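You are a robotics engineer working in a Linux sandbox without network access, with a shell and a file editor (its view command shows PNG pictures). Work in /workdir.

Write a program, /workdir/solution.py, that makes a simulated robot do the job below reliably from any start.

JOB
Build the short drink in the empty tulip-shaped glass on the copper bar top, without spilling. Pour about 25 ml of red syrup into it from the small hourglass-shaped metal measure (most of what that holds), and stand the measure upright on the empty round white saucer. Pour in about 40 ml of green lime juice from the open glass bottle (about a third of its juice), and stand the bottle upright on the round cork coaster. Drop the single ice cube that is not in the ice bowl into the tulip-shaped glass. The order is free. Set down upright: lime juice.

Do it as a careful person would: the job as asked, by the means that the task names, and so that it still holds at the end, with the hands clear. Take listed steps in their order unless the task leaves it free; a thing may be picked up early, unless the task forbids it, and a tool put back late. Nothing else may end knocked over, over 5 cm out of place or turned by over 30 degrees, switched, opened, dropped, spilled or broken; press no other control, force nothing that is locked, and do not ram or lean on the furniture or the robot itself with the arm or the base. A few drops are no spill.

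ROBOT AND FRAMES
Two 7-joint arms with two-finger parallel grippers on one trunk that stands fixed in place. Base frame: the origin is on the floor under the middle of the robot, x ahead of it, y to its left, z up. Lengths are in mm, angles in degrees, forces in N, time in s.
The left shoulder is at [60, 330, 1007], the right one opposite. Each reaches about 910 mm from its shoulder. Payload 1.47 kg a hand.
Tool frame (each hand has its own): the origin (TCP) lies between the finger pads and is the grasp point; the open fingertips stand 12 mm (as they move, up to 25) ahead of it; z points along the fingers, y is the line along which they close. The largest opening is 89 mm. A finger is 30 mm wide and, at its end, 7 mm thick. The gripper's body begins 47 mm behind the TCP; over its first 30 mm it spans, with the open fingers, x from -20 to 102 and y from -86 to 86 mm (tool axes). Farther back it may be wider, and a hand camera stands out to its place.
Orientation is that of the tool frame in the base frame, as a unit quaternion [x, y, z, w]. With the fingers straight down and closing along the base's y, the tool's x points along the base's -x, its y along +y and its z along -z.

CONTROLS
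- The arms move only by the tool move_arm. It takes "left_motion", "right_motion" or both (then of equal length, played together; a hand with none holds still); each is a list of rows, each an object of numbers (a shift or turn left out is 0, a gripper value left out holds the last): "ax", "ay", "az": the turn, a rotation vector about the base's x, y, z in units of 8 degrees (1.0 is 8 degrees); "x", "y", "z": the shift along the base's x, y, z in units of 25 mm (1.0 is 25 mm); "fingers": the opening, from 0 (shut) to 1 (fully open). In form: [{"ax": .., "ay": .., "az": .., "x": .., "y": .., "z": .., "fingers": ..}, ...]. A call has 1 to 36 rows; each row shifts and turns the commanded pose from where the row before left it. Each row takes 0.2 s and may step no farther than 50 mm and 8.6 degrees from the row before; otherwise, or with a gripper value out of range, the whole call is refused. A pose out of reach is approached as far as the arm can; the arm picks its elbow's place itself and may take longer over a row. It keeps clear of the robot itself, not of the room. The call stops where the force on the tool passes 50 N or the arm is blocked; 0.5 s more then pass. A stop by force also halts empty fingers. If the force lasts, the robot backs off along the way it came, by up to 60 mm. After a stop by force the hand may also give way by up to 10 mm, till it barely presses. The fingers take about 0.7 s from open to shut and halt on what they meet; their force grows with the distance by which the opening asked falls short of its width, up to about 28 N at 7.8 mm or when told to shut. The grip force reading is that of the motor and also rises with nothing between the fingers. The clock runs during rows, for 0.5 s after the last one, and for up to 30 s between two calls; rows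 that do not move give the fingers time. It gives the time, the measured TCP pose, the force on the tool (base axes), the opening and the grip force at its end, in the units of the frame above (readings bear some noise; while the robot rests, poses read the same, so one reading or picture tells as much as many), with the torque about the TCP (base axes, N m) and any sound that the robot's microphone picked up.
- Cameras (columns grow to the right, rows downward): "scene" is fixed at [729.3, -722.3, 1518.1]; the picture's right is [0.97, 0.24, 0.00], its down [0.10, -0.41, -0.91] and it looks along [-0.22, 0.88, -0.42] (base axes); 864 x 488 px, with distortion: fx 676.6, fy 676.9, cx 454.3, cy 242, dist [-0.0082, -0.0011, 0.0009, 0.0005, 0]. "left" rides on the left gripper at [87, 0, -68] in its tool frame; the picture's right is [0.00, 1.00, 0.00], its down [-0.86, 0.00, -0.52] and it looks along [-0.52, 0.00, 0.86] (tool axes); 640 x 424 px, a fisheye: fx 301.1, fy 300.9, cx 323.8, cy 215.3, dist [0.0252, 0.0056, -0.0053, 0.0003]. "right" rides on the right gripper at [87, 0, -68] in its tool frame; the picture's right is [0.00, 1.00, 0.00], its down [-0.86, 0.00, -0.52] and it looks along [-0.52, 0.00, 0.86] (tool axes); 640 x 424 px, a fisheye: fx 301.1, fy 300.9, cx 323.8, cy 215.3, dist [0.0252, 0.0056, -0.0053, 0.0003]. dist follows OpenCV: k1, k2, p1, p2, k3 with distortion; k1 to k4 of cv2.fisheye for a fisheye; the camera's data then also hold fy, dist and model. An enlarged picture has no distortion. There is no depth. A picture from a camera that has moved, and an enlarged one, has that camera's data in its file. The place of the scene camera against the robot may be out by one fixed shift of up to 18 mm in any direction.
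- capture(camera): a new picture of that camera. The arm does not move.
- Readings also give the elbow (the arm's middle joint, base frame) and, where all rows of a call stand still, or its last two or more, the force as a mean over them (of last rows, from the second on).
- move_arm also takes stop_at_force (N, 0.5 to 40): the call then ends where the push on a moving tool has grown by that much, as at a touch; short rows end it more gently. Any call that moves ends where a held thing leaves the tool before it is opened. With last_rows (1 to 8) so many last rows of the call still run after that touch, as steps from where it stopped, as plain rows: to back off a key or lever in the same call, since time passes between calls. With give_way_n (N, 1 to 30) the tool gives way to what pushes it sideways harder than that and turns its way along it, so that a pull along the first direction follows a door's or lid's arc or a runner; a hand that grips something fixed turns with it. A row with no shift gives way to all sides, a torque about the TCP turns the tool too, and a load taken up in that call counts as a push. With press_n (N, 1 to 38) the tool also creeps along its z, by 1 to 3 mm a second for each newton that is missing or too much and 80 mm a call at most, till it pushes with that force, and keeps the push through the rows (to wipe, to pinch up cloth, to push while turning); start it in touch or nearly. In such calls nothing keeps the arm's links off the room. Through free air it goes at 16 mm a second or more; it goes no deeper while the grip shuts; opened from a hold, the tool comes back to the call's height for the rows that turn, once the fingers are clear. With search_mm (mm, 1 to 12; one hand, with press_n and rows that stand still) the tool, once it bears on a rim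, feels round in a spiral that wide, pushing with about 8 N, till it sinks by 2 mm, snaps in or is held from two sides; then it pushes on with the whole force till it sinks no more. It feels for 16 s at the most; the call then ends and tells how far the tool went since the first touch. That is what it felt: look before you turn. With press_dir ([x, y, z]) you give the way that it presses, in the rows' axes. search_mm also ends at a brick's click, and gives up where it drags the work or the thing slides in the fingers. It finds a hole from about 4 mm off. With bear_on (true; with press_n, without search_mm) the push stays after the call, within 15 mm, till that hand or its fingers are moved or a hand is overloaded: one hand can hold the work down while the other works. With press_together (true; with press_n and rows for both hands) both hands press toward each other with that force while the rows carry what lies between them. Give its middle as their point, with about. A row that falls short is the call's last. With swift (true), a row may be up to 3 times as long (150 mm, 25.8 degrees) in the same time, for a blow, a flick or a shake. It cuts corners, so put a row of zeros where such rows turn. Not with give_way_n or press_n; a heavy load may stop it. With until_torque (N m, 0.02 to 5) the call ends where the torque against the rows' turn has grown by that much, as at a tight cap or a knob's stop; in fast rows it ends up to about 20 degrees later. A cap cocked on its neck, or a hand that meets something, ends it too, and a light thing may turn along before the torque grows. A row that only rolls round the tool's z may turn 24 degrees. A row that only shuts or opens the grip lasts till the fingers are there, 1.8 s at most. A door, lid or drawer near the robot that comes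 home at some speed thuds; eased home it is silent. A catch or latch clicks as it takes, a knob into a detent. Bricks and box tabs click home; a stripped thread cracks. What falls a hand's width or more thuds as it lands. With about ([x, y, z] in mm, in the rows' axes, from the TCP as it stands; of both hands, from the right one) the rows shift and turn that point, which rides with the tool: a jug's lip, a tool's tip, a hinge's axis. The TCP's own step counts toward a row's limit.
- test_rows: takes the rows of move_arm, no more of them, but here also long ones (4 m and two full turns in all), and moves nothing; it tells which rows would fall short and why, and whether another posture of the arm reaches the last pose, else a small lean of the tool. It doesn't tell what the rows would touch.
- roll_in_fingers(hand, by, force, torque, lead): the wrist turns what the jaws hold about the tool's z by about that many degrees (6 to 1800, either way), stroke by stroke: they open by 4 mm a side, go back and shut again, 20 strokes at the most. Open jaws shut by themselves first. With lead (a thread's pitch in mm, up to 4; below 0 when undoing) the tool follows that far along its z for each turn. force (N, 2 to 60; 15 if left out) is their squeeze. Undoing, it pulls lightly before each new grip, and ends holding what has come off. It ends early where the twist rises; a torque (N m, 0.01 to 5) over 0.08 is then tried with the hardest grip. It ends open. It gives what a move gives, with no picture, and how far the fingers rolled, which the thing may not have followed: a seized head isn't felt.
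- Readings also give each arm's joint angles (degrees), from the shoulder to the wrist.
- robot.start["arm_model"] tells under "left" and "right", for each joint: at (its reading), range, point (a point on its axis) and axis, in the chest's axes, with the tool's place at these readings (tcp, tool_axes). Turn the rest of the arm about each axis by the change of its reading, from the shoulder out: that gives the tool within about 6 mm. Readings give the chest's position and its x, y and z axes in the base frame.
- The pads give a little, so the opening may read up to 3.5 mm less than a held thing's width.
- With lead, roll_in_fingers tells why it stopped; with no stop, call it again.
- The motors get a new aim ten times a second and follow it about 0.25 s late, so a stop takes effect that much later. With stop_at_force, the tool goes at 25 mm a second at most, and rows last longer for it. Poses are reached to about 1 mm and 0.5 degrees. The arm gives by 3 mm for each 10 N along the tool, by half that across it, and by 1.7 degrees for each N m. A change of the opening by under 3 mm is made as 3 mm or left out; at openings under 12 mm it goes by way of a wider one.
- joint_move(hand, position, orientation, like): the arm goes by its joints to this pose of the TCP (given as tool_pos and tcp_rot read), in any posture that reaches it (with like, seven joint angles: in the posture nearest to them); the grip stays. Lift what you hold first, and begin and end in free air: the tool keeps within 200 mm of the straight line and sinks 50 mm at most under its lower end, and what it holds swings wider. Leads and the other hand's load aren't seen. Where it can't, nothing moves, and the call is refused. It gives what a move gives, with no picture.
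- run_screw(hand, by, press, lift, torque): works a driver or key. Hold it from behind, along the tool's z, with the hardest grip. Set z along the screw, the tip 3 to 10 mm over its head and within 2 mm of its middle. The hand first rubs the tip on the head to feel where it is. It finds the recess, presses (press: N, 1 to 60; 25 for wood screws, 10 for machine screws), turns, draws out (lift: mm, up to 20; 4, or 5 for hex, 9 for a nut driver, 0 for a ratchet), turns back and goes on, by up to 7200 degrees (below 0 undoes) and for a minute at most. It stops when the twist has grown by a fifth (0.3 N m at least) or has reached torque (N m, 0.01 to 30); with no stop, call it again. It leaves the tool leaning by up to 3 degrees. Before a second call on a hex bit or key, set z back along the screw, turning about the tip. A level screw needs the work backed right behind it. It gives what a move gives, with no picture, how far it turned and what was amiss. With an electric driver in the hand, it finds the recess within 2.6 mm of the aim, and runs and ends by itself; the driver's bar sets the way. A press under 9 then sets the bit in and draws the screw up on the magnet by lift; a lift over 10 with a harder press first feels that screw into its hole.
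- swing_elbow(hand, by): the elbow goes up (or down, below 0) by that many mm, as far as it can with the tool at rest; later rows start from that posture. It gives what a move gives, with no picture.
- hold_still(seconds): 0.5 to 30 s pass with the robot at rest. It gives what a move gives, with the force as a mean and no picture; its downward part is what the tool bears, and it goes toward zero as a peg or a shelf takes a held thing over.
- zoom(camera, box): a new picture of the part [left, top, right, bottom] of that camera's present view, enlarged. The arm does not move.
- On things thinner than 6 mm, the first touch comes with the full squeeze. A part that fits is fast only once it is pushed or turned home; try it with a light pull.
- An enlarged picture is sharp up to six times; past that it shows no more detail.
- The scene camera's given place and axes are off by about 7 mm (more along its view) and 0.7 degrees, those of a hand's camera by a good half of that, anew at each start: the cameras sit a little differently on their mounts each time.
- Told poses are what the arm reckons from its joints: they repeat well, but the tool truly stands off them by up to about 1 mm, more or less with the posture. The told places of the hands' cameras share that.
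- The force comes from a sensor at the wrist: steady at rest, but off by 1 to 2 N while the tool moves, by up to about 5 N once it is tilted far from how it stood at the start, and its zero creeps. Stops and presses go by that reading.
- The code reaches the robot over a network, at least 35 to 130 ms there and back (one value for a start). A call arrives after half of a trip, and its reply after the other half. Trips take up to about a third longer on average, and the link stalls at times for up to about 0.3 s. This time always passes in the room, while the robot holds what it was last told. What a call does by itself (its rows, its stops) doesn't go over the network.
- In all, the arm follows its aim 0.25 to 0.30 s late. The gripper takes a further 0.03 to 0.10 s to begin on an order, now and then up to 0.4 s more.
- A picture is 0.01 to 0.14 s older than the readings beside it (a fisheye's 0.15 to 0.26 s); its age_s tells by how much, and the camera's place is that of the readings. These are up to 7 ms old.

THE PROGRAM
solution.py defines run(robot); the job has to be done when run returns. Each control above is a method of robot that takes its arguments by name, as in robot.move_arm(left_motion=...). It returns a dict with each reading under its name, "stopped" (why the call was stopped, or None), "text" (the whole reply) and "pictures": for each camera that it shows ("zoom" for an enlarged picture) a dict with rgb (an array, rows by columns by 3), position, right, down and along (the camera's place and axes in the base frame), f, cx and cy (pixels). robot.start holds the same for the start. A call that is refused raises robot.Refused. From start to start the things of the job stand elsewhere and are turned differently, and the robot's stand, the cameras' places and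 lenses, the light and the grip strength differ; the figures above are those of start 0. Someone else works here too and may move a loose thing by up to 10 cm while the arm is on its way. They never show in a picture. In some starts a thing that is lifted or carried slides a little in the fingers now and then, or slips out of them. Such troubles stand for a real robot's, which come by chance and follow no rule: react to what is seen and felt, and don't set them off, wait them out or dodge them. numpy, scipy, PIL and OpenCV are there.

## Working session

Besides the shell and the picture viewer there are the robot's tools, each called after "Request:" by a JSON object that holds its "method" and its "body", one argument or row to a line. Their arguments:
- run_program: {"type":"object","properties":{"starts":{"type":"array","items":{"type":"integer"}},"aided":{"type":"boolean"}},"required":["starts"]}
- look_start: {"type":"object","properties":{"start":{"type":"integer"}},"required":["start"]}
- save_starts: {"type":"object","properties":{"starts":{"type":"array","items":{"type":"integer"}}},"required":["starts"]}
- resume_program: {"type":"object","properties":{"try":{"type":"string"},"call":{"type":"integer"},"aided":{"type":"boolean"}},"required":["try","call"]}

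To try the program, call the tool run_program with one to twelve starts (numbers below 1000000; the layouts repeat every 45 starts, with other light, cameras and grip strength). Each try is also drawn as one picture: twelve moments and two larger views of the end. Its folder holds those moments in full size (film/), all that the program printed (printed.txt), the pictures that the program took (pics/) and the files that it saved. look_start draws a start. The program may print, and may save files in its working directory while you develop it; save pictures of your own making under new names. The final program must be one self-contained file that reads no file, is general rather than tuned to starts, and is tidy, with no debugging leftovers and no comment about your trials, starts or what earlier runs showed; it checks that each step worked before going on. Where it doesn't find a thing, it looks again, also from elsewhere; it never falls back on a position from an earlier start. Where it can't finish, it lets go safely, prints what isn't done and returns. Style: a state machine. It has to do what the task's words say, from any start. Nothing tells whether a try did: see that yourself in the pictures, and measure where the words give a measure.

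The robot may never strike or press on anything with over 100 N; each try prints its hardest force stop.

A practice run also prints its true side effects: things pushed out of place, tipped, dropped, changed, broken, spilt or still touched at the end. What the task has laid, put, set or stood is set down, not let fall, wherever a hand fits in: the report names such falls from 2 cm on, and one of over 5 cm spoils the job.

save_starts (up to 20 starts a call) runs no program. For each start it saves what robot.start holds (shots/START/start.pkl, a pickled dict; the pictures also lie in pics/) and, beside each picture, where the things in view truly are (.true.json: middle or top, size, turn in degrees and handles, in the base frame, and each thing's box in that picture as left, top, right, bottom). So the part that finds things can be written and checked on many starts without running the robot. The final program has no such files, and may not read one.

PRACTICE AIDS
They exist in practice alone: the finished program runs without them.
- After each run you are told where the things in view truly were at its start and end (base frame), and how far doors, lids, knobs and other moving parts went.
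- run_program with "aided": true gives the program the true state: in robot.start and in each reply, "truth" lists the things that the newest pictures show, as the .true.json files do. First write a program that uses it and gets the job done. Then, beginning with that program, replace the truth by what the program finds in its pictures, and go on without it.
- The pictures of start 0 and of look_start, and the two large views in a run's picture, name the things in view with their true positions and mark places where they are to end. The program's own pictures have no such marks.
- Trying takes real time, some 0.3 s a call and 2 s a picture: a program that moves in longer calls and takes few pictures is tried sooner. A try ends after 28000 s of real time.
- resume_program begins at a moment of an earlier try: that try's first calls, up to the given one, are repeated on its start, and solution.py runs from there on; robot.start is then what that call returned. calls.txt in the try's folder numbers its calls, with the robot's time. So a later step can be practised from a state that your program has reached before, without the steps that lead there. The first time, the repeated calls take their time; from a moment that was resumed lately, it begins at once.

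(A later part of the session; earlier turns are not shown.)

```bash
cd /workdir; cat parts/i_job.py
```

```text
# ---------------------------------------------------------------- one hold of a thing

class Hold:
    """Carries out one move: takes the thing up, carries it, tips it and lets it go, with the other hand watching."""

    def __init__(self, rig, scout, room, move):
        self.rig, self.scout, self.room = rig, scout, room
        self.name, self.pours, self.spot, self.hand, self.plan = move.name, move.pours, move.spot, move.hand, move.plan
        self.hint, self.watcher, self.origin = move.plan, OTHER[move.hand], room.things[move.name]
        self.width = None       # between the fingers, while the thing is off its support
        self.retreat = None     # the opening and the place that get the hand clear, while it is round a standing thing
        self.trail = []         # the places of its foot, and the headings of the hand, that it has been carried through

    def planner(self, effort=0.3):
        room = replace(self.room, other=self.rig.outline(self.watcher))
        return Planner(self.rig.arms[self.hand], room, effort, self.hint)

    def present(self):
        """The plan, to be continued from where the arm is now."""
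        place, rot = self.rig.pose(self.hand)
        return Batch(self.plan, q=self.rig.joints(self.hand)[None], cost=np.zeros(1),
                     at=place + self.plan["foot"] @ rot.T, yaw=bearing(rot[None, :, 1]) + 90.0)

    def replan(self, pours, spot):
        """Plans the rest of the move anew; tells whether there is a way."""
        for effort in (0.3, 1.5):
            planner, plans = self.planner(effort), self.present()
            plans = planner.set_downs(planner.pours(plans, self.name) if pours else plans, self.name, spot)
            if len(plans):
                self.plan = self.hint = plans.best()
                return True
        return False

    def reach(self):
        """Takes the open hand near the thing and makes sure that it is there."""
        plan, opening = self.plan, self.plan["opening"][0]
        self.rig.fingers(self.hand, opening, opening)
        self.rig.travel(self.hand, plan["ready_q"][0], self.planner().room)
        foot, yaw = confirm(self.scout.capture(self.hand), self.name, self.origin, self.room.cube_yaw, 6.0)
        self.origin = self.room.things[self.name] = (self.origin + foot) / 2
        plan["grasp_yaw"] = plan["grasp_yaw"] + yaw - self.room.cube_yaw
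        self.plan = self.planner().approaches(plan, self.name, self.rig.joints(self.hand))
        if not len(self.plan):
            raise NoWay(f"no free way in to the {self.name}")

    def grasp(self):
        place, rot = upright_pose(self.plan, self.origin, self.plan["grasp_yaw"])
        ready, opening, width = place + self.plan["way_in"], self.plan["opening"][0], self.plan["width"][0]
        self.retreat = opening, ready
        self.rig.glide(self.hand, ready, rot, CAREFUL)
        self.rig.glide(self.hand, place, rot, CAREFUL)
        self.rig.fingers(self.hand, *np.arange(min(width + 9.0, opening), width - 9.0, -3.2), 0.0, 0.0)
        if abs(self.rig.opening(self.hand) - width) > 5.0:
            raise Trouble(f"the fingers did not close on the {self.name}")
        self.width, self.retreat = self.rig.opening(self.hand), None
        self.trail.append((self.origin + HOVER * UP, self.plan["grasp_yaw"]))
        self.glide(place + HOVER * UP, rot, self.pace())

    def pace(self):
        return BRIMFUL if self.name == "measure" else STEADY

    def glide(self, places, rots, pace):
        self.rig.glide(self.hand, places, rots, pace)
        if abs(self.rig.opening(self.hand) - self.width) > 5.0:
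            raise Trouble(f"the {self.name} slipped in the fingers")

    def carry(self, step):
        """Carries the thing along a planned way, coming to rest at each corner."""
        places, rots = (np.concatenate(part) for part in zip(*carry_keys(self.plan, step)))
        for leg in (slice(1, 2), slice(2, 4), slice(4, 5)):
            self.glide(places[leg], rots[leg], self.pace())
            self.trail += zip(self.plan[step + "_feet"][0, leg], self.plan[step + "_yaws"].T[leg])

    def watch(self, name, heights, path=None, halt=0.0):
        """Has the other hand look at a thing at these heights; gives the thing's foot as that hand's camera has it.

        It keeps out of this arm's coming path, and sees past the arm both now and at a halt so far along that path.
        """
        arm, foot, postures = self.rig.arms[self.hand], self.room.things[name], self.rig.joints(self.hand)[None]
        if path:
            postures = np.r_[postures, arm.follow(postures, path[0][None], path[1][None])[0][0]]
        centres, radii, tcp, tool = arm.body(postures, self.rig.opening(self.hand))
        load = tcp[:, None] + held_points(self.plan, self.name)[0] @ np.swapaxes(tool, 1, 2)
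        halts = [0, round(halt * (len(postures) - 1))]
        balls = np.r_[as_balls(centres[halts], radii), as_balls(load[halts], 8.0)]
        outlines = np.concatenate([arm.outline(postures), as_balls(load.mean(1), 100.0)[:, None]], 1)[::4]
        targets = foot + np.concatenate([SHAPES[name].ring(height) for height in heights])
        self.scout.watch(self.watcher, targets, self.room.without(name, self.name), balls, outlines)
        return confirm(self.close_up(name), name, foot, slack=10.0)[0]

    def close_up(self, name):
        shape = SHAPES[name]
        return self.scout.close_up(self.watcher, self.room.things[name] + shape.height / 2 * UP, 40.0 + shape.radius)

    def rest_watcher(self):
        load = np.r_[self.rig.pose(self.hand)[0] + 30.0 * UP, 110.0]
        self.scout.rest(self.watcher, replace(self.scout.sky, other=np.r_[self.rig.outline(self.hand), [load]]))

    def check_sag(self):
        """Has the watching camera make sure that the vessel has not sunk in the fingers."""
        place, rot = self.rig.pose(self.hand)
        foot = place + rot @ self.plan["foot"][0]
        view = self.scout.close_up(self.watcher, foot + SHAPES[self.name].height / 2 * UP, 130.0)
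        sunk = fit_sunk(view, self.name, foot)
        if sunk > 8.0:
            self.plan["foot"] = self.plan["foot"] - sunk * UP @ rot
            raise Trouble(f"the {self.name} has sunk in the fingers")

    def tipped(self, tilts):
        places, rots = pour_poses(self.plan, self.name, self.room.things["glass"], tilts)
        return places[0], rots[0]

    def tip(self, start, end, pace):
        self.glide(*self.tipped(np.linspace(start, end, 13)[1:]), pace)

    def set_down(self):
        """Lowers the thing till it bears, and lets go."""
        place, rot = upright_pose(self.plan, self.plan["stand_at"], self.plan["stand_yaw"])
        self.rig.lower(self.hand, place[0], rot[0])
        self.let_go()

    def let_go(self):
        self.room.things[self.name] = self.plan["stand_at"][0]
        self.width, self.retreat = None, (self.plan["release"][0], self.rig.pose(self.hand)[0] + self.plan["way_out"])
        self.back_off()

    def back_off(self):
        (opening, place), width = self.retreat, self.rig.opening(self.hand)
        self.rig.fingers(self.hand, *np.minimum([width + 3.0, width + 7.0, opening, opening], opening))
        self.retreat = None
        self.rig.glide(self.hand, place, self.rig.pose(self.hand)[1][None], CAREFUL)

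    def put_back(self):
        """Takes the thing back the way that it came, higher if it has sunk in the fingers, and stands it down."""
        shape, width = SHAPES[self.name], self.rig.opening(self.hand)
        held_at = -self.plan["foot"][0] @ tool_axes(0.0, self.plan["pitch"][0])[2]
        heights = np.arange(held_at, shape.height)
        now_at = heights[np.argmin(np.abs(2 * shape.radius_at(heights) - width))]
        sunk = now_at - held_at if abs(width - self.width) > 3.0 else 0.0
        self.width = width
        self.rig.shift(self.hand, sunk * UP, self.pace())
        while self.trail:
            foot, yaw = self.trail[-1]
            self.glide(*upright_pose(self.plan, foot + sunk * UP, yaw), self.pace())
            self.trail.pop()
        self.plan.update(stand_at=self.origin[None], stand_yaw=self.plan["grasp_yaw"], release=self.plan["opening"],
                         way_out=self.plan["way_in"])
        self.set_down()

    def abandon(self):
        """Ends the move after a setback, with the hand empty and clear."""
        if self.width is not None:
            self.rig.wait(1.0)
            if self.rig.opening(self.hand) > 12.0:
                self.rest_watcher()
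                self.put_back()
            else:
                place = self.rig.pose(self.hand)[0]
                self.room.things[self.name] = on_table(self.present()["at"][0, :2])
                self.width, self.retreat = None, (self.plan["opening"][0], place + self.plan["way_in"])
        if self.retreat is not None:
            self.back_off()


# ---------------------------------------------------------------- the job

class State(Enum):
    SURVEY = auto()
    PLAN = auto()
    TAKE = auto()
    BRING = auto()
    POUR = auto()
    DELIVER = auto()
    STAND = auto()
    DROP = auto()
    RECOVER = auto()
    GIVE_UP = auto()
    DONE = auto()


class Job:
    """The state machine: each state is the method of that name, which gives the next state or raises Trouble."""

    MOST_SETBACKS = 7
    LEAST_FLOW = 7.5    # ml that a further degree of tilt gives at the least, once the juice runs

    def __init__(self, robot):
        self.rig = Rig(robot)
        self.scout = Scout(self.rig)
        self.room, self.moves, self.hold = None, [], None
        self.to_pour = {name: pour.amount for name, pour in POURS.items()}
        self.to_stand = set(TASKS)
        self.level = 0.0        # of the drink, as it was last seen

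    def run(self):
        state, setbacks = State.SURVEY, 0
        while state is not State.DONE:
            try:
                state = getattr(self, state.name.lower())()
            except Trouble as trouble:
                print(f"Setback in state {state.name}: {trouble}.")
                setbacks += 4 if state in (State.SURVEY, State.PLAN) else 1
                state = State.RECOVER if setbacks < self.MOST_SETBACKS else State.GIVE_UP

    def survey(self):
        """Finds the things and the clutter, from other places again while something is missing."""
        last, found = self.room.things if self.room else {}, {}
        for scatter in (1.0, 2.0, 2.0):
            sweep = Sweep(self.scout.survey(scatter))
            for name in (name for name in LOOKS if not found.get(name)):
                let_go_in_glass = name == "cube" and name in last and np.hypot(*(last[name] - last["glass"])[:2]) < 40.0
                if let_go_in_glass and found["glass"] and sweep.cube_in(found["glass"][0], self.level):
                    self.to_stand.discard(name)
                if name != "cube" or name in self.to_stand:
                    stands = [found[stand][0] for stand in ("coaster", "saucer") if name in POURS and found[stand]]
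                    found[name] = sweep.find(name, stands, last.get(name))
                else:
                    found.pop(name, None)
            if all(found.values()):
                break
        else:
            raise Trouble("not found: " + ", ".join(name for name in found if not found[name]))
        things = {name: foot for name, (foot, _) in found.items()}
        self.room = Room(Room.field_of(sweep.clutter(things)), things, found.get("cube", (None, 0.0))[1])
        for name in POURS:
            stands = name not in self.to_pour and np.hypot(*(things[name] - things[TASKS[name].stand])[:2]) < 15.0
            self.to_stand = self.to_stand - {name} if stands else self.to_stand | {name}
        return State.PLAN if self.to_stand else State.DONE

    def plan(self):
        """Seeks the moves that do the rest of the job, harder and with less margin while it finds none."""
        resting = {hand: self.rig.outline(hand) for hand in HANDS}
        for effort in (1.0, 2.0, 2.5):
            self.moves = plan_moves(self.rig.arms, self.room, resting, self.to_pour, self.to_stand, effort)
            if self.moves:
                return State.TAKE
            self.room = self.room.eased(4.0)
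        raise NoWay("no way was found to do the job")

    def take(self):
        self.hold = Hold(self.rig, self.scout, self.room.eased(3.0), self.moves.pop(0))
        self.hold.reach()
        self.hold.grasp()
        return State.BRING if self.hold.pours else State.DELIVER

    def bring(self):
        """Brings the vessel to the glass, in a posture from which it can be tipped."""
        hold = self.hold
        for _ in range(3):
            if not hold.replan(True, hold.spot):
                break
            hold.carry("pour")
            if len(hold.planner().tips(hold.present(), hold.name)):
                return State.POUR
        raise NoWay(f"no way to pour from the {hold.name}")

    def pour(self):
        """Pours while the other hand's camera gauges the drink."""
        hold, pour = self.hold, POURS[self.hold.name]
        path = hold.tipped(np.linspace(0, pour.most_tilt, 13)[1:])
        glass = hold.watch("glass", (38.0, 60.0), path, pour.pause_tilt / pour.most_tilt)
        if TASKS[hold.name].sag:
            hold.check_sag()
        (self.pour_syrup if hold.name == "measure" else self.pour_juice)(glass)
        if self.to_pour[hold.name] > pour.slack:
            raise Trouble(f"the {hold.name} gave about {self.to_pour[hold.name]:.0f} ml too little")
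        del self.to_pour[hold.name]
        hold.rest_watcher()
        return State.DELIVER

    def gauged(self, gauge):
        poured = gauge.poured(self.hold.close_up("glass"))
        self.level = gauge.level
        return poured

    def pour_syrup(self, glass):
        """Tips the measure at a stroke, as syrup would creep down its side."""
        hold, shape, pour, due = self.hold, SHAPES["measure"], POURS["measure"], self.to_pour["measure"]
        gauge = Gauge(hold.close_up("glass"), glass, self.level)
        keeps = shape.holds(0.0) - (pour.amount - due)
        for _ in range(3):
            if self.to_pour["measure"] <= pour.slack:
                break
            keeps -= self.to_pour["measure"]
            tilt = min(shape.tilt_for(keeps) + 2.0, pour.most_tilt)
            try:
                self.rig.play(hold.hand, *hold.tipped(tilt * np.array([0.13, 0.42, 0.74, 1.0])), swift=True)
                self.rig.wait(1.5)
            finally:
                hold.tip(tilt, 0.0, BRISK)
            self.rig.wait(1.0)
            self.to_pour["measure"] = due - self.gauged(gauge)
            if self.level == 0:
                raise Trouble("the syrup does not show in the glass")

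    def pour_juice(self, glass):
        """Tips the bottle in short pours, each a little farther, and gauges the drink at rest between them."""
        hold, pour, due, poured, tilt = self.hold, POURS["bottle"], self.to_pour["bottle"], 0.0, 83.0
        try:
            hold.tip(0.0, pour.pause_tilt, STEADY)
            gauge = Gauge(hold.close_up("glass"), glass, self.level)
            while due - poured > pour.slack and tilt < pour.most_tilt:
                step = min(np.clip((due - poured) / 15.0, 0.5, 1.4), pour.most_tilt - tilt)
                tilt += step
                try:
                    hold.tip(pour.pause_tilt, tilt, GENTLE)
                    self.rig.wait(2.5)
                finally:
                    hold.tip(tilt, pour.pause_tilt, CAREFUL)
                poured = max(self.gauged(gauge), poured + self.LEAST_FLOW * step * (poured > 5.0))
                self.to_pour["bottle"] = due - poured
        finally:
            hold.tip(pour.pause_tilt, 0.0, BRISK)

    def deliver(self):
        """Carries the thing to over its stand, or a spot."""
        if not self.hold.replan(False, self.hold.spot):
            raise NoWay(f"no way on with the {self.hold.name}")
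        self.hold.carry("stand")
        return State.DROP if self.hold.name == "cube" and self.hold.spot is None else State.STAND

    def stand(self):
        hold, stand = self.hold, TASKS[self.hold.name].stand
        if hold.spot is None:
            hold.watch(stand, (SHAPES[stand].height,))
            hold.rest_watcher()
        hold.set_down()
        view = self.scout.capture(hold.hand)
        _, yaw = confirm(view, hold.name, self.room.things[hold.name], hold.plan["stand_yaw"][0], 14.0)
        if hold.name == "cube":
            self.room = replace(self.room, cube_yaw=yaw)
        return self.finish()

    def drop(self):
        hold = self.hold
        place, rot = upright_pose(hold.plan, hold.plan["stand_at"], hold.plan["stand_yaw"])
        places, rots = pose_path([(place, rot), (place + hold.plan["way_out"], rot)], [4])
        glass = hold.watch("glass", (38.0,), (places[0], rots[0]), 1.0)
        before = drink_top(hold.close_up("glass"), glass, self.level)
        hold.glide(place, rot, CAREFUL)
        hold.let_go()
        self.rig.wait(1.0)
        change = np.abs(drink_top(hold.close_up("glass"), glass, self.level) - before).max(1)
        if np.mean(change > 0.2) < CUBE_SHARE:
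            raise Trouble("the cube does not show in the glass")
        del self.room.things["cube"]
        hold.rest_watcher()
        return self.finish()

    def finish(self):
        """Ends a move that has worked."""
        if self.hold.spot is None:
            self.to_stand.remove(self.hold.name)
        self.hold = None
        self.rest()
        return State.TAKE if self.moves else State.DONE

    def rest(self):
        for hand in HANDS:
            self.scout.rest(hand, replace(self.room or self.scout.sky, other=self.rig.outline(OTHER[hand])))

    def recover(self):
        if self.hold:
            self.hold.abandon()
            self.hold = None
        self.rest()
        return State.SURVEY

    def give_up(self):
        with suppress(Trouble):
            self.recover()
        left = [f"pouring from the {name}" for name in self.to_pour]
        left += [f"getting the {name} to the {TASKS[name].stand}" for name in TASKS if name in self.to_stand]
        print("Not done: " + (", ".join(left) or "checking the result") + ".")
        return State.DONE


def run(robot):
    Job(robot).run()
```

```bash
cd /workdir; cat parts/a_head.py parts/b_things.py parts/c_arm.py
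```

```text
"""Builds a short drink: syrup from the measure, lime juice from the bottle, one ice cube.

The hand cameras survey the bar top, a sampling planner picks the arm, the grasp and the way
for each step, and the free hand watches the level in the glass while the other one pours.
Lengths are in mm, volumes in ml, angles in degrees (joint angles in radians).
"""
import heapq
import itertools
from contextlib import suppress
from dataclasses import dataclass, replace
from enum import Enum, auto
from functools import cached_property

import cv2
import numpy as np
from scipy import ndimage, optimize
from scipy.spatial import cKDTree
from scipy.spatial.transform import Rotation

HANDS = ("left", "right")
OTHER = dict(zip(HANDS, HANDS[::-1]))
TABLE = 940.0                       # height of the bar top
TABLE_FRONT = 310.0                 # nothing of the bar lies nearer to the robot
TALLEST = 265.0                     # nothing on the bar top is taller
STAND_HEIGHT = 6.0                  # of the coaster, and of the well of the saucer
UP = np.array([0.0, 0.0, 1.0])
MAX_OPENING = 89.0


class Trouble(Exception):
    """A step did not work out."""


class NoWay(Trouble):
    """No free way was found for an arm."""


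# ---------------------------------------------------------------- geometry

def unit(v):
    return v / np.linalg.norm(v, axis=-1, keepdims=True)


def heading(yaw, pitch=0.0):
    """Unit vectors with this compass direction that point `pitch` below the level."""
    a, p = np.broadcast_arrays(np.radians(yaw), np.radians(pitch))
    return np.stack([np.cos(a) * np.cos(p), np.sin(a) * np.cos(p), -np.sin(p)], -1)


def bearing(v):
    return np.degrees(np.arctan2(v[..., 1], v[..., 0]))


def wrap(angle):
    return (angle + 180.0) % 360.0 - 180.0


def tool_axes(yaw, pitch):
    """Tool orientation: fingers along the heading, closing level, camera on top."""
    z, x = heading(yaw, pitch), heading(yaw, np.asarray(pitch) - 90.0)
    return np.stack([x, np.cross(z, x), z], -1)


def turn(rotvec):
    """Rotation matrices of rotation vectors given in degrees."""
    rotvec = np.asarray(rotvec, float)
    flat = Rotation.from_rotvec(rotvec.reshape(-1, 3), degrees=True).as_matrix()
    return flat.reshape(rotvec.shape + (3,))


def turn_between(start, end):
    """Rotation vectors (degrees, base axes) that take one orientation to the other."""
    m = end @ np.swapaxes(start, -1, -2)
    return Rotation.from_matrix(m.reshape(-1, 3, 3)).as_rotvec(degrees=True).reshape(m.shape[:-1])


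def apply(matrix, v):
    return (matrix @ v[..., None])[..., 0]


def as_balls(centres, radii):
    """A list of balls (x, y, z, radius)."""
    return np.concatenate([centres, np.broadcast_to(radii, centres.shape[:-1])[..., None]], -1).reshape(-1, 4)


def on_table(xy, height=0.0):
    xy = np.asarray(xy, float)
    return np.concatenate([xy, (np.zeros(xy.shape[:-1]) + TABLE + height)[..., None]], -1)


# ---------------------------------------------------------------- the things of the job

@dataclass(frozen=True)
class Shape:
    """A thing that is round about its upright axis; profiles are (height, radius) pairs."""
    outside: tuple
    inside: tuple = ()

    @property
    def height(self):
        return self.outside[-1][0]

    @property
    def radius(self):
        return max(r for _, r in self.outside)

    @property
    def rim(self):
        return self.outside[-1][1]

    def radius_at(self, z):
        return np.interp(z, *np.transpose(self.outside))

    def bore_at(self, z):
        return np.interp(z, *np.transpose(self.inside))

    def _slices(self):
        edges = np.linspace(self.inside[0][0], self.height, 401)
        z = (edges[1:] + edges[:-1]) / 2
        return edges, z, self.bore_at(z), edges[1] - edges[0]

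    def volume_at(self, level):
        edges, _, r, dz = self._slices()
        return np.interp(level, edges, np.r_[0, np.cumsum(np.pi * r * r * dz)]) / 1000

    def holds(self, tilt):
        """What stays inside at this tilt."""
        _, z, r, dz = self._slices()
        slope = np.tan(np.radians(np.clip(tilt, 0.01, 89.99)))
        dry = np.clip((self.inside[-1][1] - (self.height - z) / slope) / r, -1, 1)
        return float(np.sum(r * r * (np.arccos(dry) - dry * np.sqrt(1 - dry * dry))) * dz / 1000)

    def tilt_for(self, volume):
        """The tilt at which this much stays inside."""
        tilts = np.arange(90.0, -0.1, -0.25)
        return float(np.interp(volume, [self.holds(t) for t in tilts], tilts))

    def skin(self, spacing, around):
        """Points on the outside, from the middle of the foot, with the axis as z."""
        z = np.linspace(0, self.height, int(np.ceil(self.height / spacing)) + 1)[:, None, None]
        rings = self.radius_at(z) * heading(np.arange(around) * 360.0 / around) + z * UP
        return np.r_[np.zeros((1, 3)), rings.reshape(-1, 3)]

    def ring(self, z):
        """Points round the outside at this height."""
        return self.radius_at(z) * heading(np.arange(0, 360, 45.0)) + z * UP

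    def lines(self, eye):
        """Points and directions of the lines that it shows to an eye: its rim, its foot and its two sides."""
        points, directions = [], []
        for z, radius in (self.outside[-1], self.outside[0]):
            angles = np.linspace(0, 360, int(2.5 * radius), endpoint=False)
            points.append(radius * heading(angles) + z * UP)
            directions.append(heading(angles + 90.0))
        z = np.arange(2.0, self.height - 1.0, 3.0)
        radius, slope = self.radius_at(z), self.radius_at(z + 0.5) - self.radius_at(z - 0.5)
        cosine = (radius + slope * (eye[2] - z)) / np.hypot(*eye[:2])
        z, radius, slope, cosine = (values[np.abs(cosine) < 0.9, None] for values in (z, radius, slope, cosine))
        for side in (-1, 1):
            out = heading(bearing(eye) + side * np.degrees(np.arccos(cosine[:, 0])))
            points.append(radius * out + z * UP)
            directions.append(slope * out + UP)
        return np.concatenate(points), np.concatenate(directions)

    @cached_property
    def _distances(self):
        out, z = np.meshgrid(np.arange(200.0), np.arange(300.0), indexing="ij")
        free = (z > self.height) | (out > self.radius_at(z))
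        cavity = (z > self.inside[0][0]) & (out < self.bore_at(z) - 0.5) if self.inside else False
        return [ndimage.distance_transform_edt(mask).astype(np.float32) for mask in (free, free | cavity)]

    def distance(self, foot, points, hollow=False):
        """How far points are from this thing, as a solid or as a vessel, with its foot at that place."""
        out = np.hypot(points[..., 0] - foot[0], points[..., 1] - foot[1])
        return self._distances[hollow][np.minimum(out + 0.5, 199).astype(np.int32),
                                       np.clip(points[..., 2] - foot[2] + 0.5, 0, 299).astype(np.int32)]


class Cube(Shape):
    """A cube, which counts as round where only the room that it takes matters."""

    def lines(self, eye):
        half, steps = self.height / 2, np.linspace(-0.8, 0.8, 12)[:, None]
        points, directions = [], []
        for a, b in itertools.combinations(np.r_[np.eye(3), -np.eye(3)], 2):
            if a @ b == 0 and max((eye - half * UP) @ a, (eye - half * UP) @ b) > half:
                points.append(half * (UP + a + b + steps * np.cross(a, b)))
                directions.append(np.tile(np.cross(a, b), (len(steps), 1)))
        return np.concatenate(points), np.concatenate(directions)


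SHAPES = {
    "glass": Shape(((0, 23), (6, 24), (12, 30), (22, 34), (40, 31.5), (68, 25), (86, 27), (110, 35)),
                   ((9.5, 20), (14, 28), (22, 32), (40, 29.5), (68, 23), (86, 25), (110, 33.3))),
    "measure": Shape(((0, 19.5), (31, 9), (34, 9), (88, 22)), ((35, 8.2), (88, 21.2))),
    "bottle": Shape(((0, 35.5), (79, 35.5), (148, 22.5), (155, 25), (169, 25)),
                    ((5, 33.3), (79, 33.3), (148, 20.3), (155, 22), (169, 22))),
    "cube": Cube(((0, 17), (25, 17))),
    "coaster": Shape(((0, 50), (6, 50))),
    "saucer": Shape(((0, 35), (20, 75)), ((6, 31), (20, 72))),
}


@dataclass(frozen=True)
class Grip:
    """A way to hold a thing. Pairs are ranges that the planner draws from."""
    lowest: tuple       # height on the thing of the lower edge of the pads
    pitch: tuple        # how far the fingers point below the level
    ahead: tuple        # how far the thing's axis lies ahead of the TCP
    opening: tuple      # of the fingers on their way in
    width: float        # of the thing between the pads
    cost: float         # of choosing it
    suits: bool = True  # whether the thing's task can be done in this hold, or it can only be moved


@dataclass(frozen=True)
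class Pour:
    """What is poured from a vessel, and how."""
    amount: float
    slack: float        # by which it may fall short
    most_tilt: float
    pause_tilt: float   # at which it is held while the drink is gauged
    sides: dict         # ways that it may be tipped, from the heading of the fingers, with their costs
    lip_path: tuple     # (tilt, how far the lip is then short of the middle of the glass) pairs


@dataclass(frozen=True)
class Task:
    """Where a thing is to go, and how it can be held."""
    stand: str
    stand_heights: tuple    # range for the height of its foot, over that of the stand, when it is let go
    stand_slack: float      # how far from the middle of the stand it may be put
    sag: float              # room kept under it, in case it sinks in the fingers
    grips: tuple


POURS = {
    "measure": Pour(25.0, 6.0, 62.0, 0.0, {0.0: 0.0, -20.0: 0.7, 20.0: 0.7, -50.0: 5.0, 50.0: 5.0},
                    ((0, 0), (25, -3), (40, 0), (62, 8))),
    "bottle": Pour(40.0, 3.5, 94.0, 79.0, {-90.0: 0.0, 90.0: 0.0}, ((0, 10), (90, 10))),
}
TASKS = {
    "cube": Task("glass", (88.0, 112.0), 0.0, 0.0, (
        Grip((8, 8), (45, 90), (10, 14), (46, 64), 26.0, 0.0),)),
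    "measure": Task("saucer", (6.0, 6.0), 4.0, 0.0, (
        Grip((18.5, 18.5), (22, 32), (5, 12), (40, 66), 27.0, 0.0),             # by the waist
        Grip((18.5, 18.5), (32, 40), (5, 12), (40, 66), 27.0, 3.0),             # steeper, where it may come to lean
        Grip((64, 66), (8, 70), (7, 13), (58, 72), 43.0, 10.0),                 # by the rim
        Grip((66, 66), (60, 90), (6, 12), (58, 72), 43.0, 11.0, False))),
    "bottle": Task("coaster", (6.0, 6.0), 8.0, 30.0, (
        Grip((38, 48), (9, 25), (4, 9), (89, 89), 71.0, 0.0),                   # by the body
        Grip((132, 132), (0, 90), (4, 11), (66, 80), 50.0, 1.0, False))),       # by the neck
}
# ---------------------------------------------------------------- the arms and the room they need

def fingertip(opening):
    """How far the fingertips stand ahead of the TCP."""
    return np.interp(opening, [22, 44, 71, 89], [25, 24, 19, 12])


def hand_balls(opening):
    """Centres (tool frame) and radii of balls that cover the hand at these openings."""
    half, tip = np.asarray(opening, float) / 2, fingertip(opening)
    out, back = np.interp(opening, [0, 44, 89], [46, 64, 78]), np.interp(opening, [0, 44, 89], [-44, -51, -70])
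    balls = [(94, 0, -83, 20), (60, 0, -106, 12), (0, 0, -160, 44), (-42, 0, -94, 17), (-42, 0, -108, 17)]
    for side in (-1, 1):
        balls += [(x, side * (half + y), tip - z, r) for x in (-9, 9) for y, z, r in ((5, 5, 6), (7, 21, 8))]
        balls += [(0, side * (half + 13), tip - 45, 14), (0, side * (half + 12 + out) / 2, (tip - 45 + back) / 2, 13),
                  (0, side * out, back, 11), (0, side * 22, -90, 31), (0, side * 14, -125, 36)]
        balls += [(x, side * y, z, 15) for x in (-10, 10) for y, z in ((13, -61), (39, -56))]
    centres = np.stack([np.stack(np.broadcast_arrays(x, y, z, half)[:3], -1) for x, y, z, _ in balls], -2)
    return centres.astype(float), np.array([ball[3] for ball in balls], float)


class Arm:
    """Kinematics of one arm, for many postures at once."""

    TURN_LENGTH = 200.0     # mm of error that a radian of error counts for
    LEAST_FREEDOM = 12.0    # nearer to a singular posture, there is no telling where the elbow goes
    # Balls that cover the links of the right arm: joint, place from it in the zero posture, radius.
    LINKS = np.array([
        (1, 0, 62, 10, 70), (1, 0, 66, 100, 66), (1, 0, 0, 150, 54), (1, 0, 0, 205, 54),
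        (2, 8, 4, -42, 55), (2, 52, 24, 0, 55),
        (3, 0, -30, 0, 54), (3, 0, -73, 0, 55), (3, -40, -72, 45, 55), (3, -76, -70, 84, 56), (3, -78, -8, 90, 56),
        (3, -78, 0, 142, 53), (3, -78, 0, 190, 52),
        (4, 0, -10, -112, 52), (4, 0, -46, -72, 48), (4, 0, -50, -30, 47), (4, 0, -48, 6, 48),
        (5, 0, 14, 0, 48), (5, -40, 10, 2, 48), (5, -76, 0, 4, 48), (5, -76, 0, 50, 45)])
    UPPER, OUTER = slice(0, 4), slice(12, 26)       # the balls of the upper arm, and from the wrist to the hand

    def __init__(self, model, chest, rng):
        self.rng = rng
        self.low, self.high = np.radians(model["range"]).T
        self.high[5] = min(self.high[5], np.radians(155.0))     # short of folding the hand onto the forearm
        points, axes, tcp, tool = (np.array(model[key]) for key in ("point", "axis", "tcp", "tool_axes"))
        self._take_as_zero(points + chest, unit(axes), tcp + chest, Rotation.from_matrix(tool.T).as_matrix())
        self._take_as_zero(*self.forward(-np.radians(model["at"])))
        self.shoulder = self.points[0]
        self.link_places = self.LINKS[:, 1:4] * [1.0, -np.sign(self.shoulder[1]), 1.0]      # mirrored for the left arm
        self.seeds, keys = map(np.concatenate, zip(*(self._draw_seeds(10000) for _ in range(15))))
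        self.seed_index = cKDTree(keys)

    def _draw_seeds(self, count):
        """Postures over the bar top to start a search from, and the keys of their poses."""
        seeds = self.rng.uniform(self.low + 0.2, self.high - 0.2, (count, 7))
        points, _, _, tool = self.forward(seeds)
        usable = (points[:, 3, 2] > self.shoulder[2] - 20) & (points[:, 6, 2] > TABLE) & (points[:, 6, 0] > 50)
        return seeds[usable], self._pose_key(points[usable, 6], tool[usable])

    def _take_as_zero(self, points, axes, tcp, tool):
        self.points, self.axes, self.tcp, self.tool = points, axes, tcp, tool
        self.cross = np.cross(np.eye(3), axes[:, None])

    @staticmethod
    def _pose_key(flange, tool):
        return np.c_[flange - 97.0 * tool[:, :, 2], 150.0 * tool[:, :, 2], 60.0 * tool[:, :, 0]]

    def frames(self, q):
        """The point on each joint, and the orientation of the link behind it."""
        angle = q[..., None, None]
        rots = np.eye(3) + np.sin(angle) * self.cross + (1 - np.cos(angle)) * (self.cross @ self.cross)
        points = np.empty(q.shape + (3,))
        points[..., 0, :] = self.points[0]
        for i in range(1, 7):
            points[..., i, :] = points[..., i - 1, :] + rots[..., i - 1, :, :] @ (self.points[i] - self.points[i - 1])
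            rots[..., i, :, :] = rots[..., i - 1, :, :] @ rots[..., i, :, :]
        return points, rots

    def _tool_pose(self, points, rots):
        return points[..., 6, :] + rots[..., 6, :, :] @ (self.tcp - self.points[6]), rots[..., 6, :, :] @ self.tool

    def forward(self, q):
        """Joint points, joint axes, tool place and tool orientation."""
        points, rots = self.frames(q)
        return (points, apply(rots, self.axes), *self._tool_pose(points, rots))

    def jacobian(self, q):
        """How the tool shifts and turns with each joint, and the tool pose."""
        points, axes, tcp, tool = self.forward(q)
        return np.concatenate([np.cross(axes, tcp[..., None, :] - points), self.TURN_LENGTH * axes], -1), tcp, tool

    def step(self, q, place, rot, damping):
        """The least joint step toward a tool pose, and the error before it."""
        jac, tcp, tool = self.jacobian(q)
        twist = np.cross(np.swapaxes(tool, -1, -2), np.swapaxes(rot, -1, -2)).sum(-2) / 2
        sine = np.linalg.norm(twist, axis=-1, keepdims=True)
        angle = np.arctan2(sine, ((tool * rot).sum((-1, -2))[..., None] - 1) / 2)
        error = np.concatenate([place - tcp, self.TURN_LENGTH * twist * angle / np.maximum(sine, 1e-9)], -1)
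        gram = np.swapaxes(jac, -1, -2) @ jac + damping ** 2 * np.eye(6)
        return (jac @ np.linalg.solve(gram, error[..., None]))[..., 0], np.linalg.norm(error, axis=-1)

    def swung(self, q, by):
        """The postures with the elbow swung a little, by so many degrees of joint travel, the tool at rest."""
        return q + np.radians(by) * np.linalg.svd(self.jacobian(q)[0])[0][..., 6]

    def freedom(self, q):
        """How far the tool gets in its hardest direction for a radian of joint travel."""
        jac = self.jacobian(q)[0]
        return np.sqrt(np.maximum(np.linalg.eigvalsh(np.swapaxes(jac, -1, -2) @ jac)[..., 0], 1e-6))

    @staticmethod
    def cramp(q):
        """A cost for postures that joint moves are loath to take: far folded, the upper arm plumb or far askew."""
        lean, fold = np.degrees(q[..., 1]), np.degrees(q[..., 3])
        askew = np.hypot(lean * np.sin(q[..., 0]), np.minimum(lean * np.cos(q[..., 0]), 0))
        return np.maximum([fold - 150.0, 10.0 - np.abs(lean), askew - 38.0], 0).sum(0) / 4.0

    def solve(self, place, rot, q=None):
        """Postures for tool poses, near q or else drawn by chance, and which of them are good."""
        if q is None:
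            near = self.seed_index.query(self._pose_key(place - 150.0 * rot[:, :, 2], rot), k=12)[1]
            q = self.seeds[near[np.arange(len(near)), self.rng.integers(0, 12, len(near))]]
        for damping in [40.0] * 4 + [12.0] * 4 + [3.0] * 5:
            dq, error = self.step(q, place, rot, damping)
            dq *= np.minimum(1, 0.6 / np.maximum(np.abs(dq).max(-1, keepdims=True), 1e-9))
            q = np.clip(q + dq, self.low + 0.15, self.high - 0.15)
        return q, error < 0.5

    def follow(self, q, places, rots):
        """The postures along tool paths, and the strain of each: 1 at a limit or a singular spot."""
        postures, strain = [], np.zeros(len(q))
        for i in range(places.shape[1]):
            before, errors = q, []
            for damping in (6.0, 3.0, 2.0):
                dq, error = self.step(q, places[:, i], rots[:, i], damping)
                q = q + np.clip(dq, -0.6, 0.6)
                errors.append(error)
            haste = np.abs(q - before).max(-1) * self.TURN_LENGTH / (errors[0] + 3.0)
            play = np.minimum(q - self.low, self.high - q).min(-1)
            singular = self.LEAST_FREEDOM / self.freedom(q)
            strain = np.max([strain, haste / 6.0, errors[-1] / 3.0, np.exp((0.1 - play) / 0.15), singular], 0)
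            postures.append(q)
        return np.stack(postures, 1), strain

    def body(self, q, opening):
        """Centres of the balls that cover the links and the hand, their radii, and the tool pose."""
        points, rots = self.frames(q)
        tcp, tool = self._tool_pose(points, rots)
        joint = self.LINKS[:, 0]
        links = points[..., joint, :] + apply(rots[..., joint, :, :], self.link_places)
        hand, radii = hand_balls(opening)
        centres = np.concatenate([links, tcp[..., None, :] + hand @ np.swapaxes(tool, -1, -2)], -2)
        return centres, np.r_[self.LINKS[:, 4], radii], tcp, tool

    def outline(self, q):
        """Fewer, larger balls (x, y, z, radius) that cover the arm in these postures."""
        centres, radii, tcp, tool = self.body(q, MAX_OPENING)
        count = len(self.LINKS) + 3
        centres = np.concatenate([centres[..., :count, :], (tcp - 45 * tool[..., 2])[..., None, :]], -2)
        sizes = np.broadcast_to(np.r_[radii[:count], 85.0], centres.shape[:-1])
        return np.concatenate([centres, sizes[..., None]], -1)


@dataclass(frozen=True)
class Room:
    """What stands in the way of an arm."""
    field: np.ndarray           # distances to the clutter, on a grid
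    things: dict                # the things of the job: where their feet are
    cube_yaw: float = 0.0
    other: np.ndarray = None    # the outline of the other arm

    CELL, FAR = 4.0, 110.0
    LOW, HIGH = np.array([200.0, -800.0, TABLE]), np.array([1120.0, 820.0, TABLE + 340])
    GRID = [np.arange(low, high, 4.0, dtype=np.float32) for low, high in zip(LOW, HIGH)]

    @classmethod
    def field_of(cls, heights):
        """Distances to a height map that is laid on the grid."""
        field = np.full([len(axis) for axis in cls.GRID], cls.FAR, np.float32)
        for top in np.arange(10.0, heights.max() + 10, 10.0):
            aside = cv2.distanceTransform((heights <= top - 10).astype(np.uint8), cv2.DIST_L2, 5) * cls.CELL
            above = np.maximum(cls.GRID[2] - TABLE - top, 0).astype(np.float32)
            np.minimum(field, np.sqrt(np.minimum(aside, cls.FAR)[..., None] ** 2 + above ** 2), out=field)
        return field

    def without(self, *names):
        return replace(self, things={name: foot for name, foot in self.things.items() if name not in names})

    def eased(self, by):
        """The room with so much less margin on the clutter that stands close by the things of the job."""
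        x, y, z = np.meshgrid(*self.GRID, indexing="ij", sparse=True)
        near = np.any([(x - a) ** 2 + (y - b) ** 2 + (z - c) ** 2 < 160.0 ** 2 for a, b, c in self.things.values()], 0)
        return replace(self, field=self.field + np.float32(by) * (near & (self.field > 0)))

    def distance(self, points):
        nearest = np.full(points.shape[:-1], self.FAR, np.float32)
        low = (points[..., 2] < TABLE + 300) & (points[..., 0] > self.LOW[0])
        points = points[low].astype(np.float32)
        index = np.clip(((points - self.LOW) / self.CELL + 0.5).astype(np.int32), 0, np.array(self.field.shape) - 1)
        found = self.field[tuple(index.T)]
        for name, foot in self.things.items():
            found = np.minimum(found, SHAPES[name].distance(foot, points))
        nearest[low] = found
        return nearest

    def spare(self, arm, q, opening, load=None):
        """The least spare room of each posture; `load` are held points in the tool frame."""
        centres, radii, tcp, tool = arm.body(q, opening)
        link = np.arange(len(radii)) < len(arm.LINKS)
        x, y, z = np.moveaxis(centres, -1, 0)
        clutter = self.distance(centres) - radii - np.where(link, 8.0, 4.0)
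        table = np.hypot(np.maximum(TABLE_FRONT - x, 0), np.maximum(z - TABLE, 0)) - radii
        post = np.minimum(np.minimum(np.hypot(x, y) - 70.0, z - 800.0), x + 165.0) - radii      # and the space behind
        x, y, z, outer = x[..., arm.OUTER], y[..., arm.OUTER], z[..., arm.OUTER], radii[arm.OUTER]
        stands = np.sqrt((x - 60.0) ** 2 + (np.abs(y) - 330.0) ** 2 + np.maximum(z - 1060.0, 0) ** 2) - 120.0 - outer
        fold = np.linalg.norm(centres[..., arm.OUTER, None, :] - centres[..., None, arm.UPPER, :], axis=-1)
        fold = (fold - radii[arm.UPPER]).min(-1) - outer - 8.0
        table = np.where(link, table - 8.0, 6.0 * (table - 2.0))
        spare = np.min([gaps.min(-1) for gaps in (clutter, table, post, stands, fold)], 0)
        if load is not None:
            spare = np.minimum(spare, self.distance(tcp[..., None, :] + load @ np.swapaxes(tool, -1, -2)).min(-1) - 3.0)
        if self.other is not None:
            mine, theirs = arm.outline(q), self.other.reshape(-1, 4)
            a, b = mine[..., :3], theirs[:, :3]
            squared = (a ** 2).sum(-1)[..., None] + (b ** 2).sum(-1) - 2 * a @ b.T
            apart = (np.sqrt(np.maximum(squared, 0)) - theirs[:, 3]).min(-1) - mine[..., 3]
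            spare = np.minimum(spare, apart.min(-1) - 25.0)
        return spare
```

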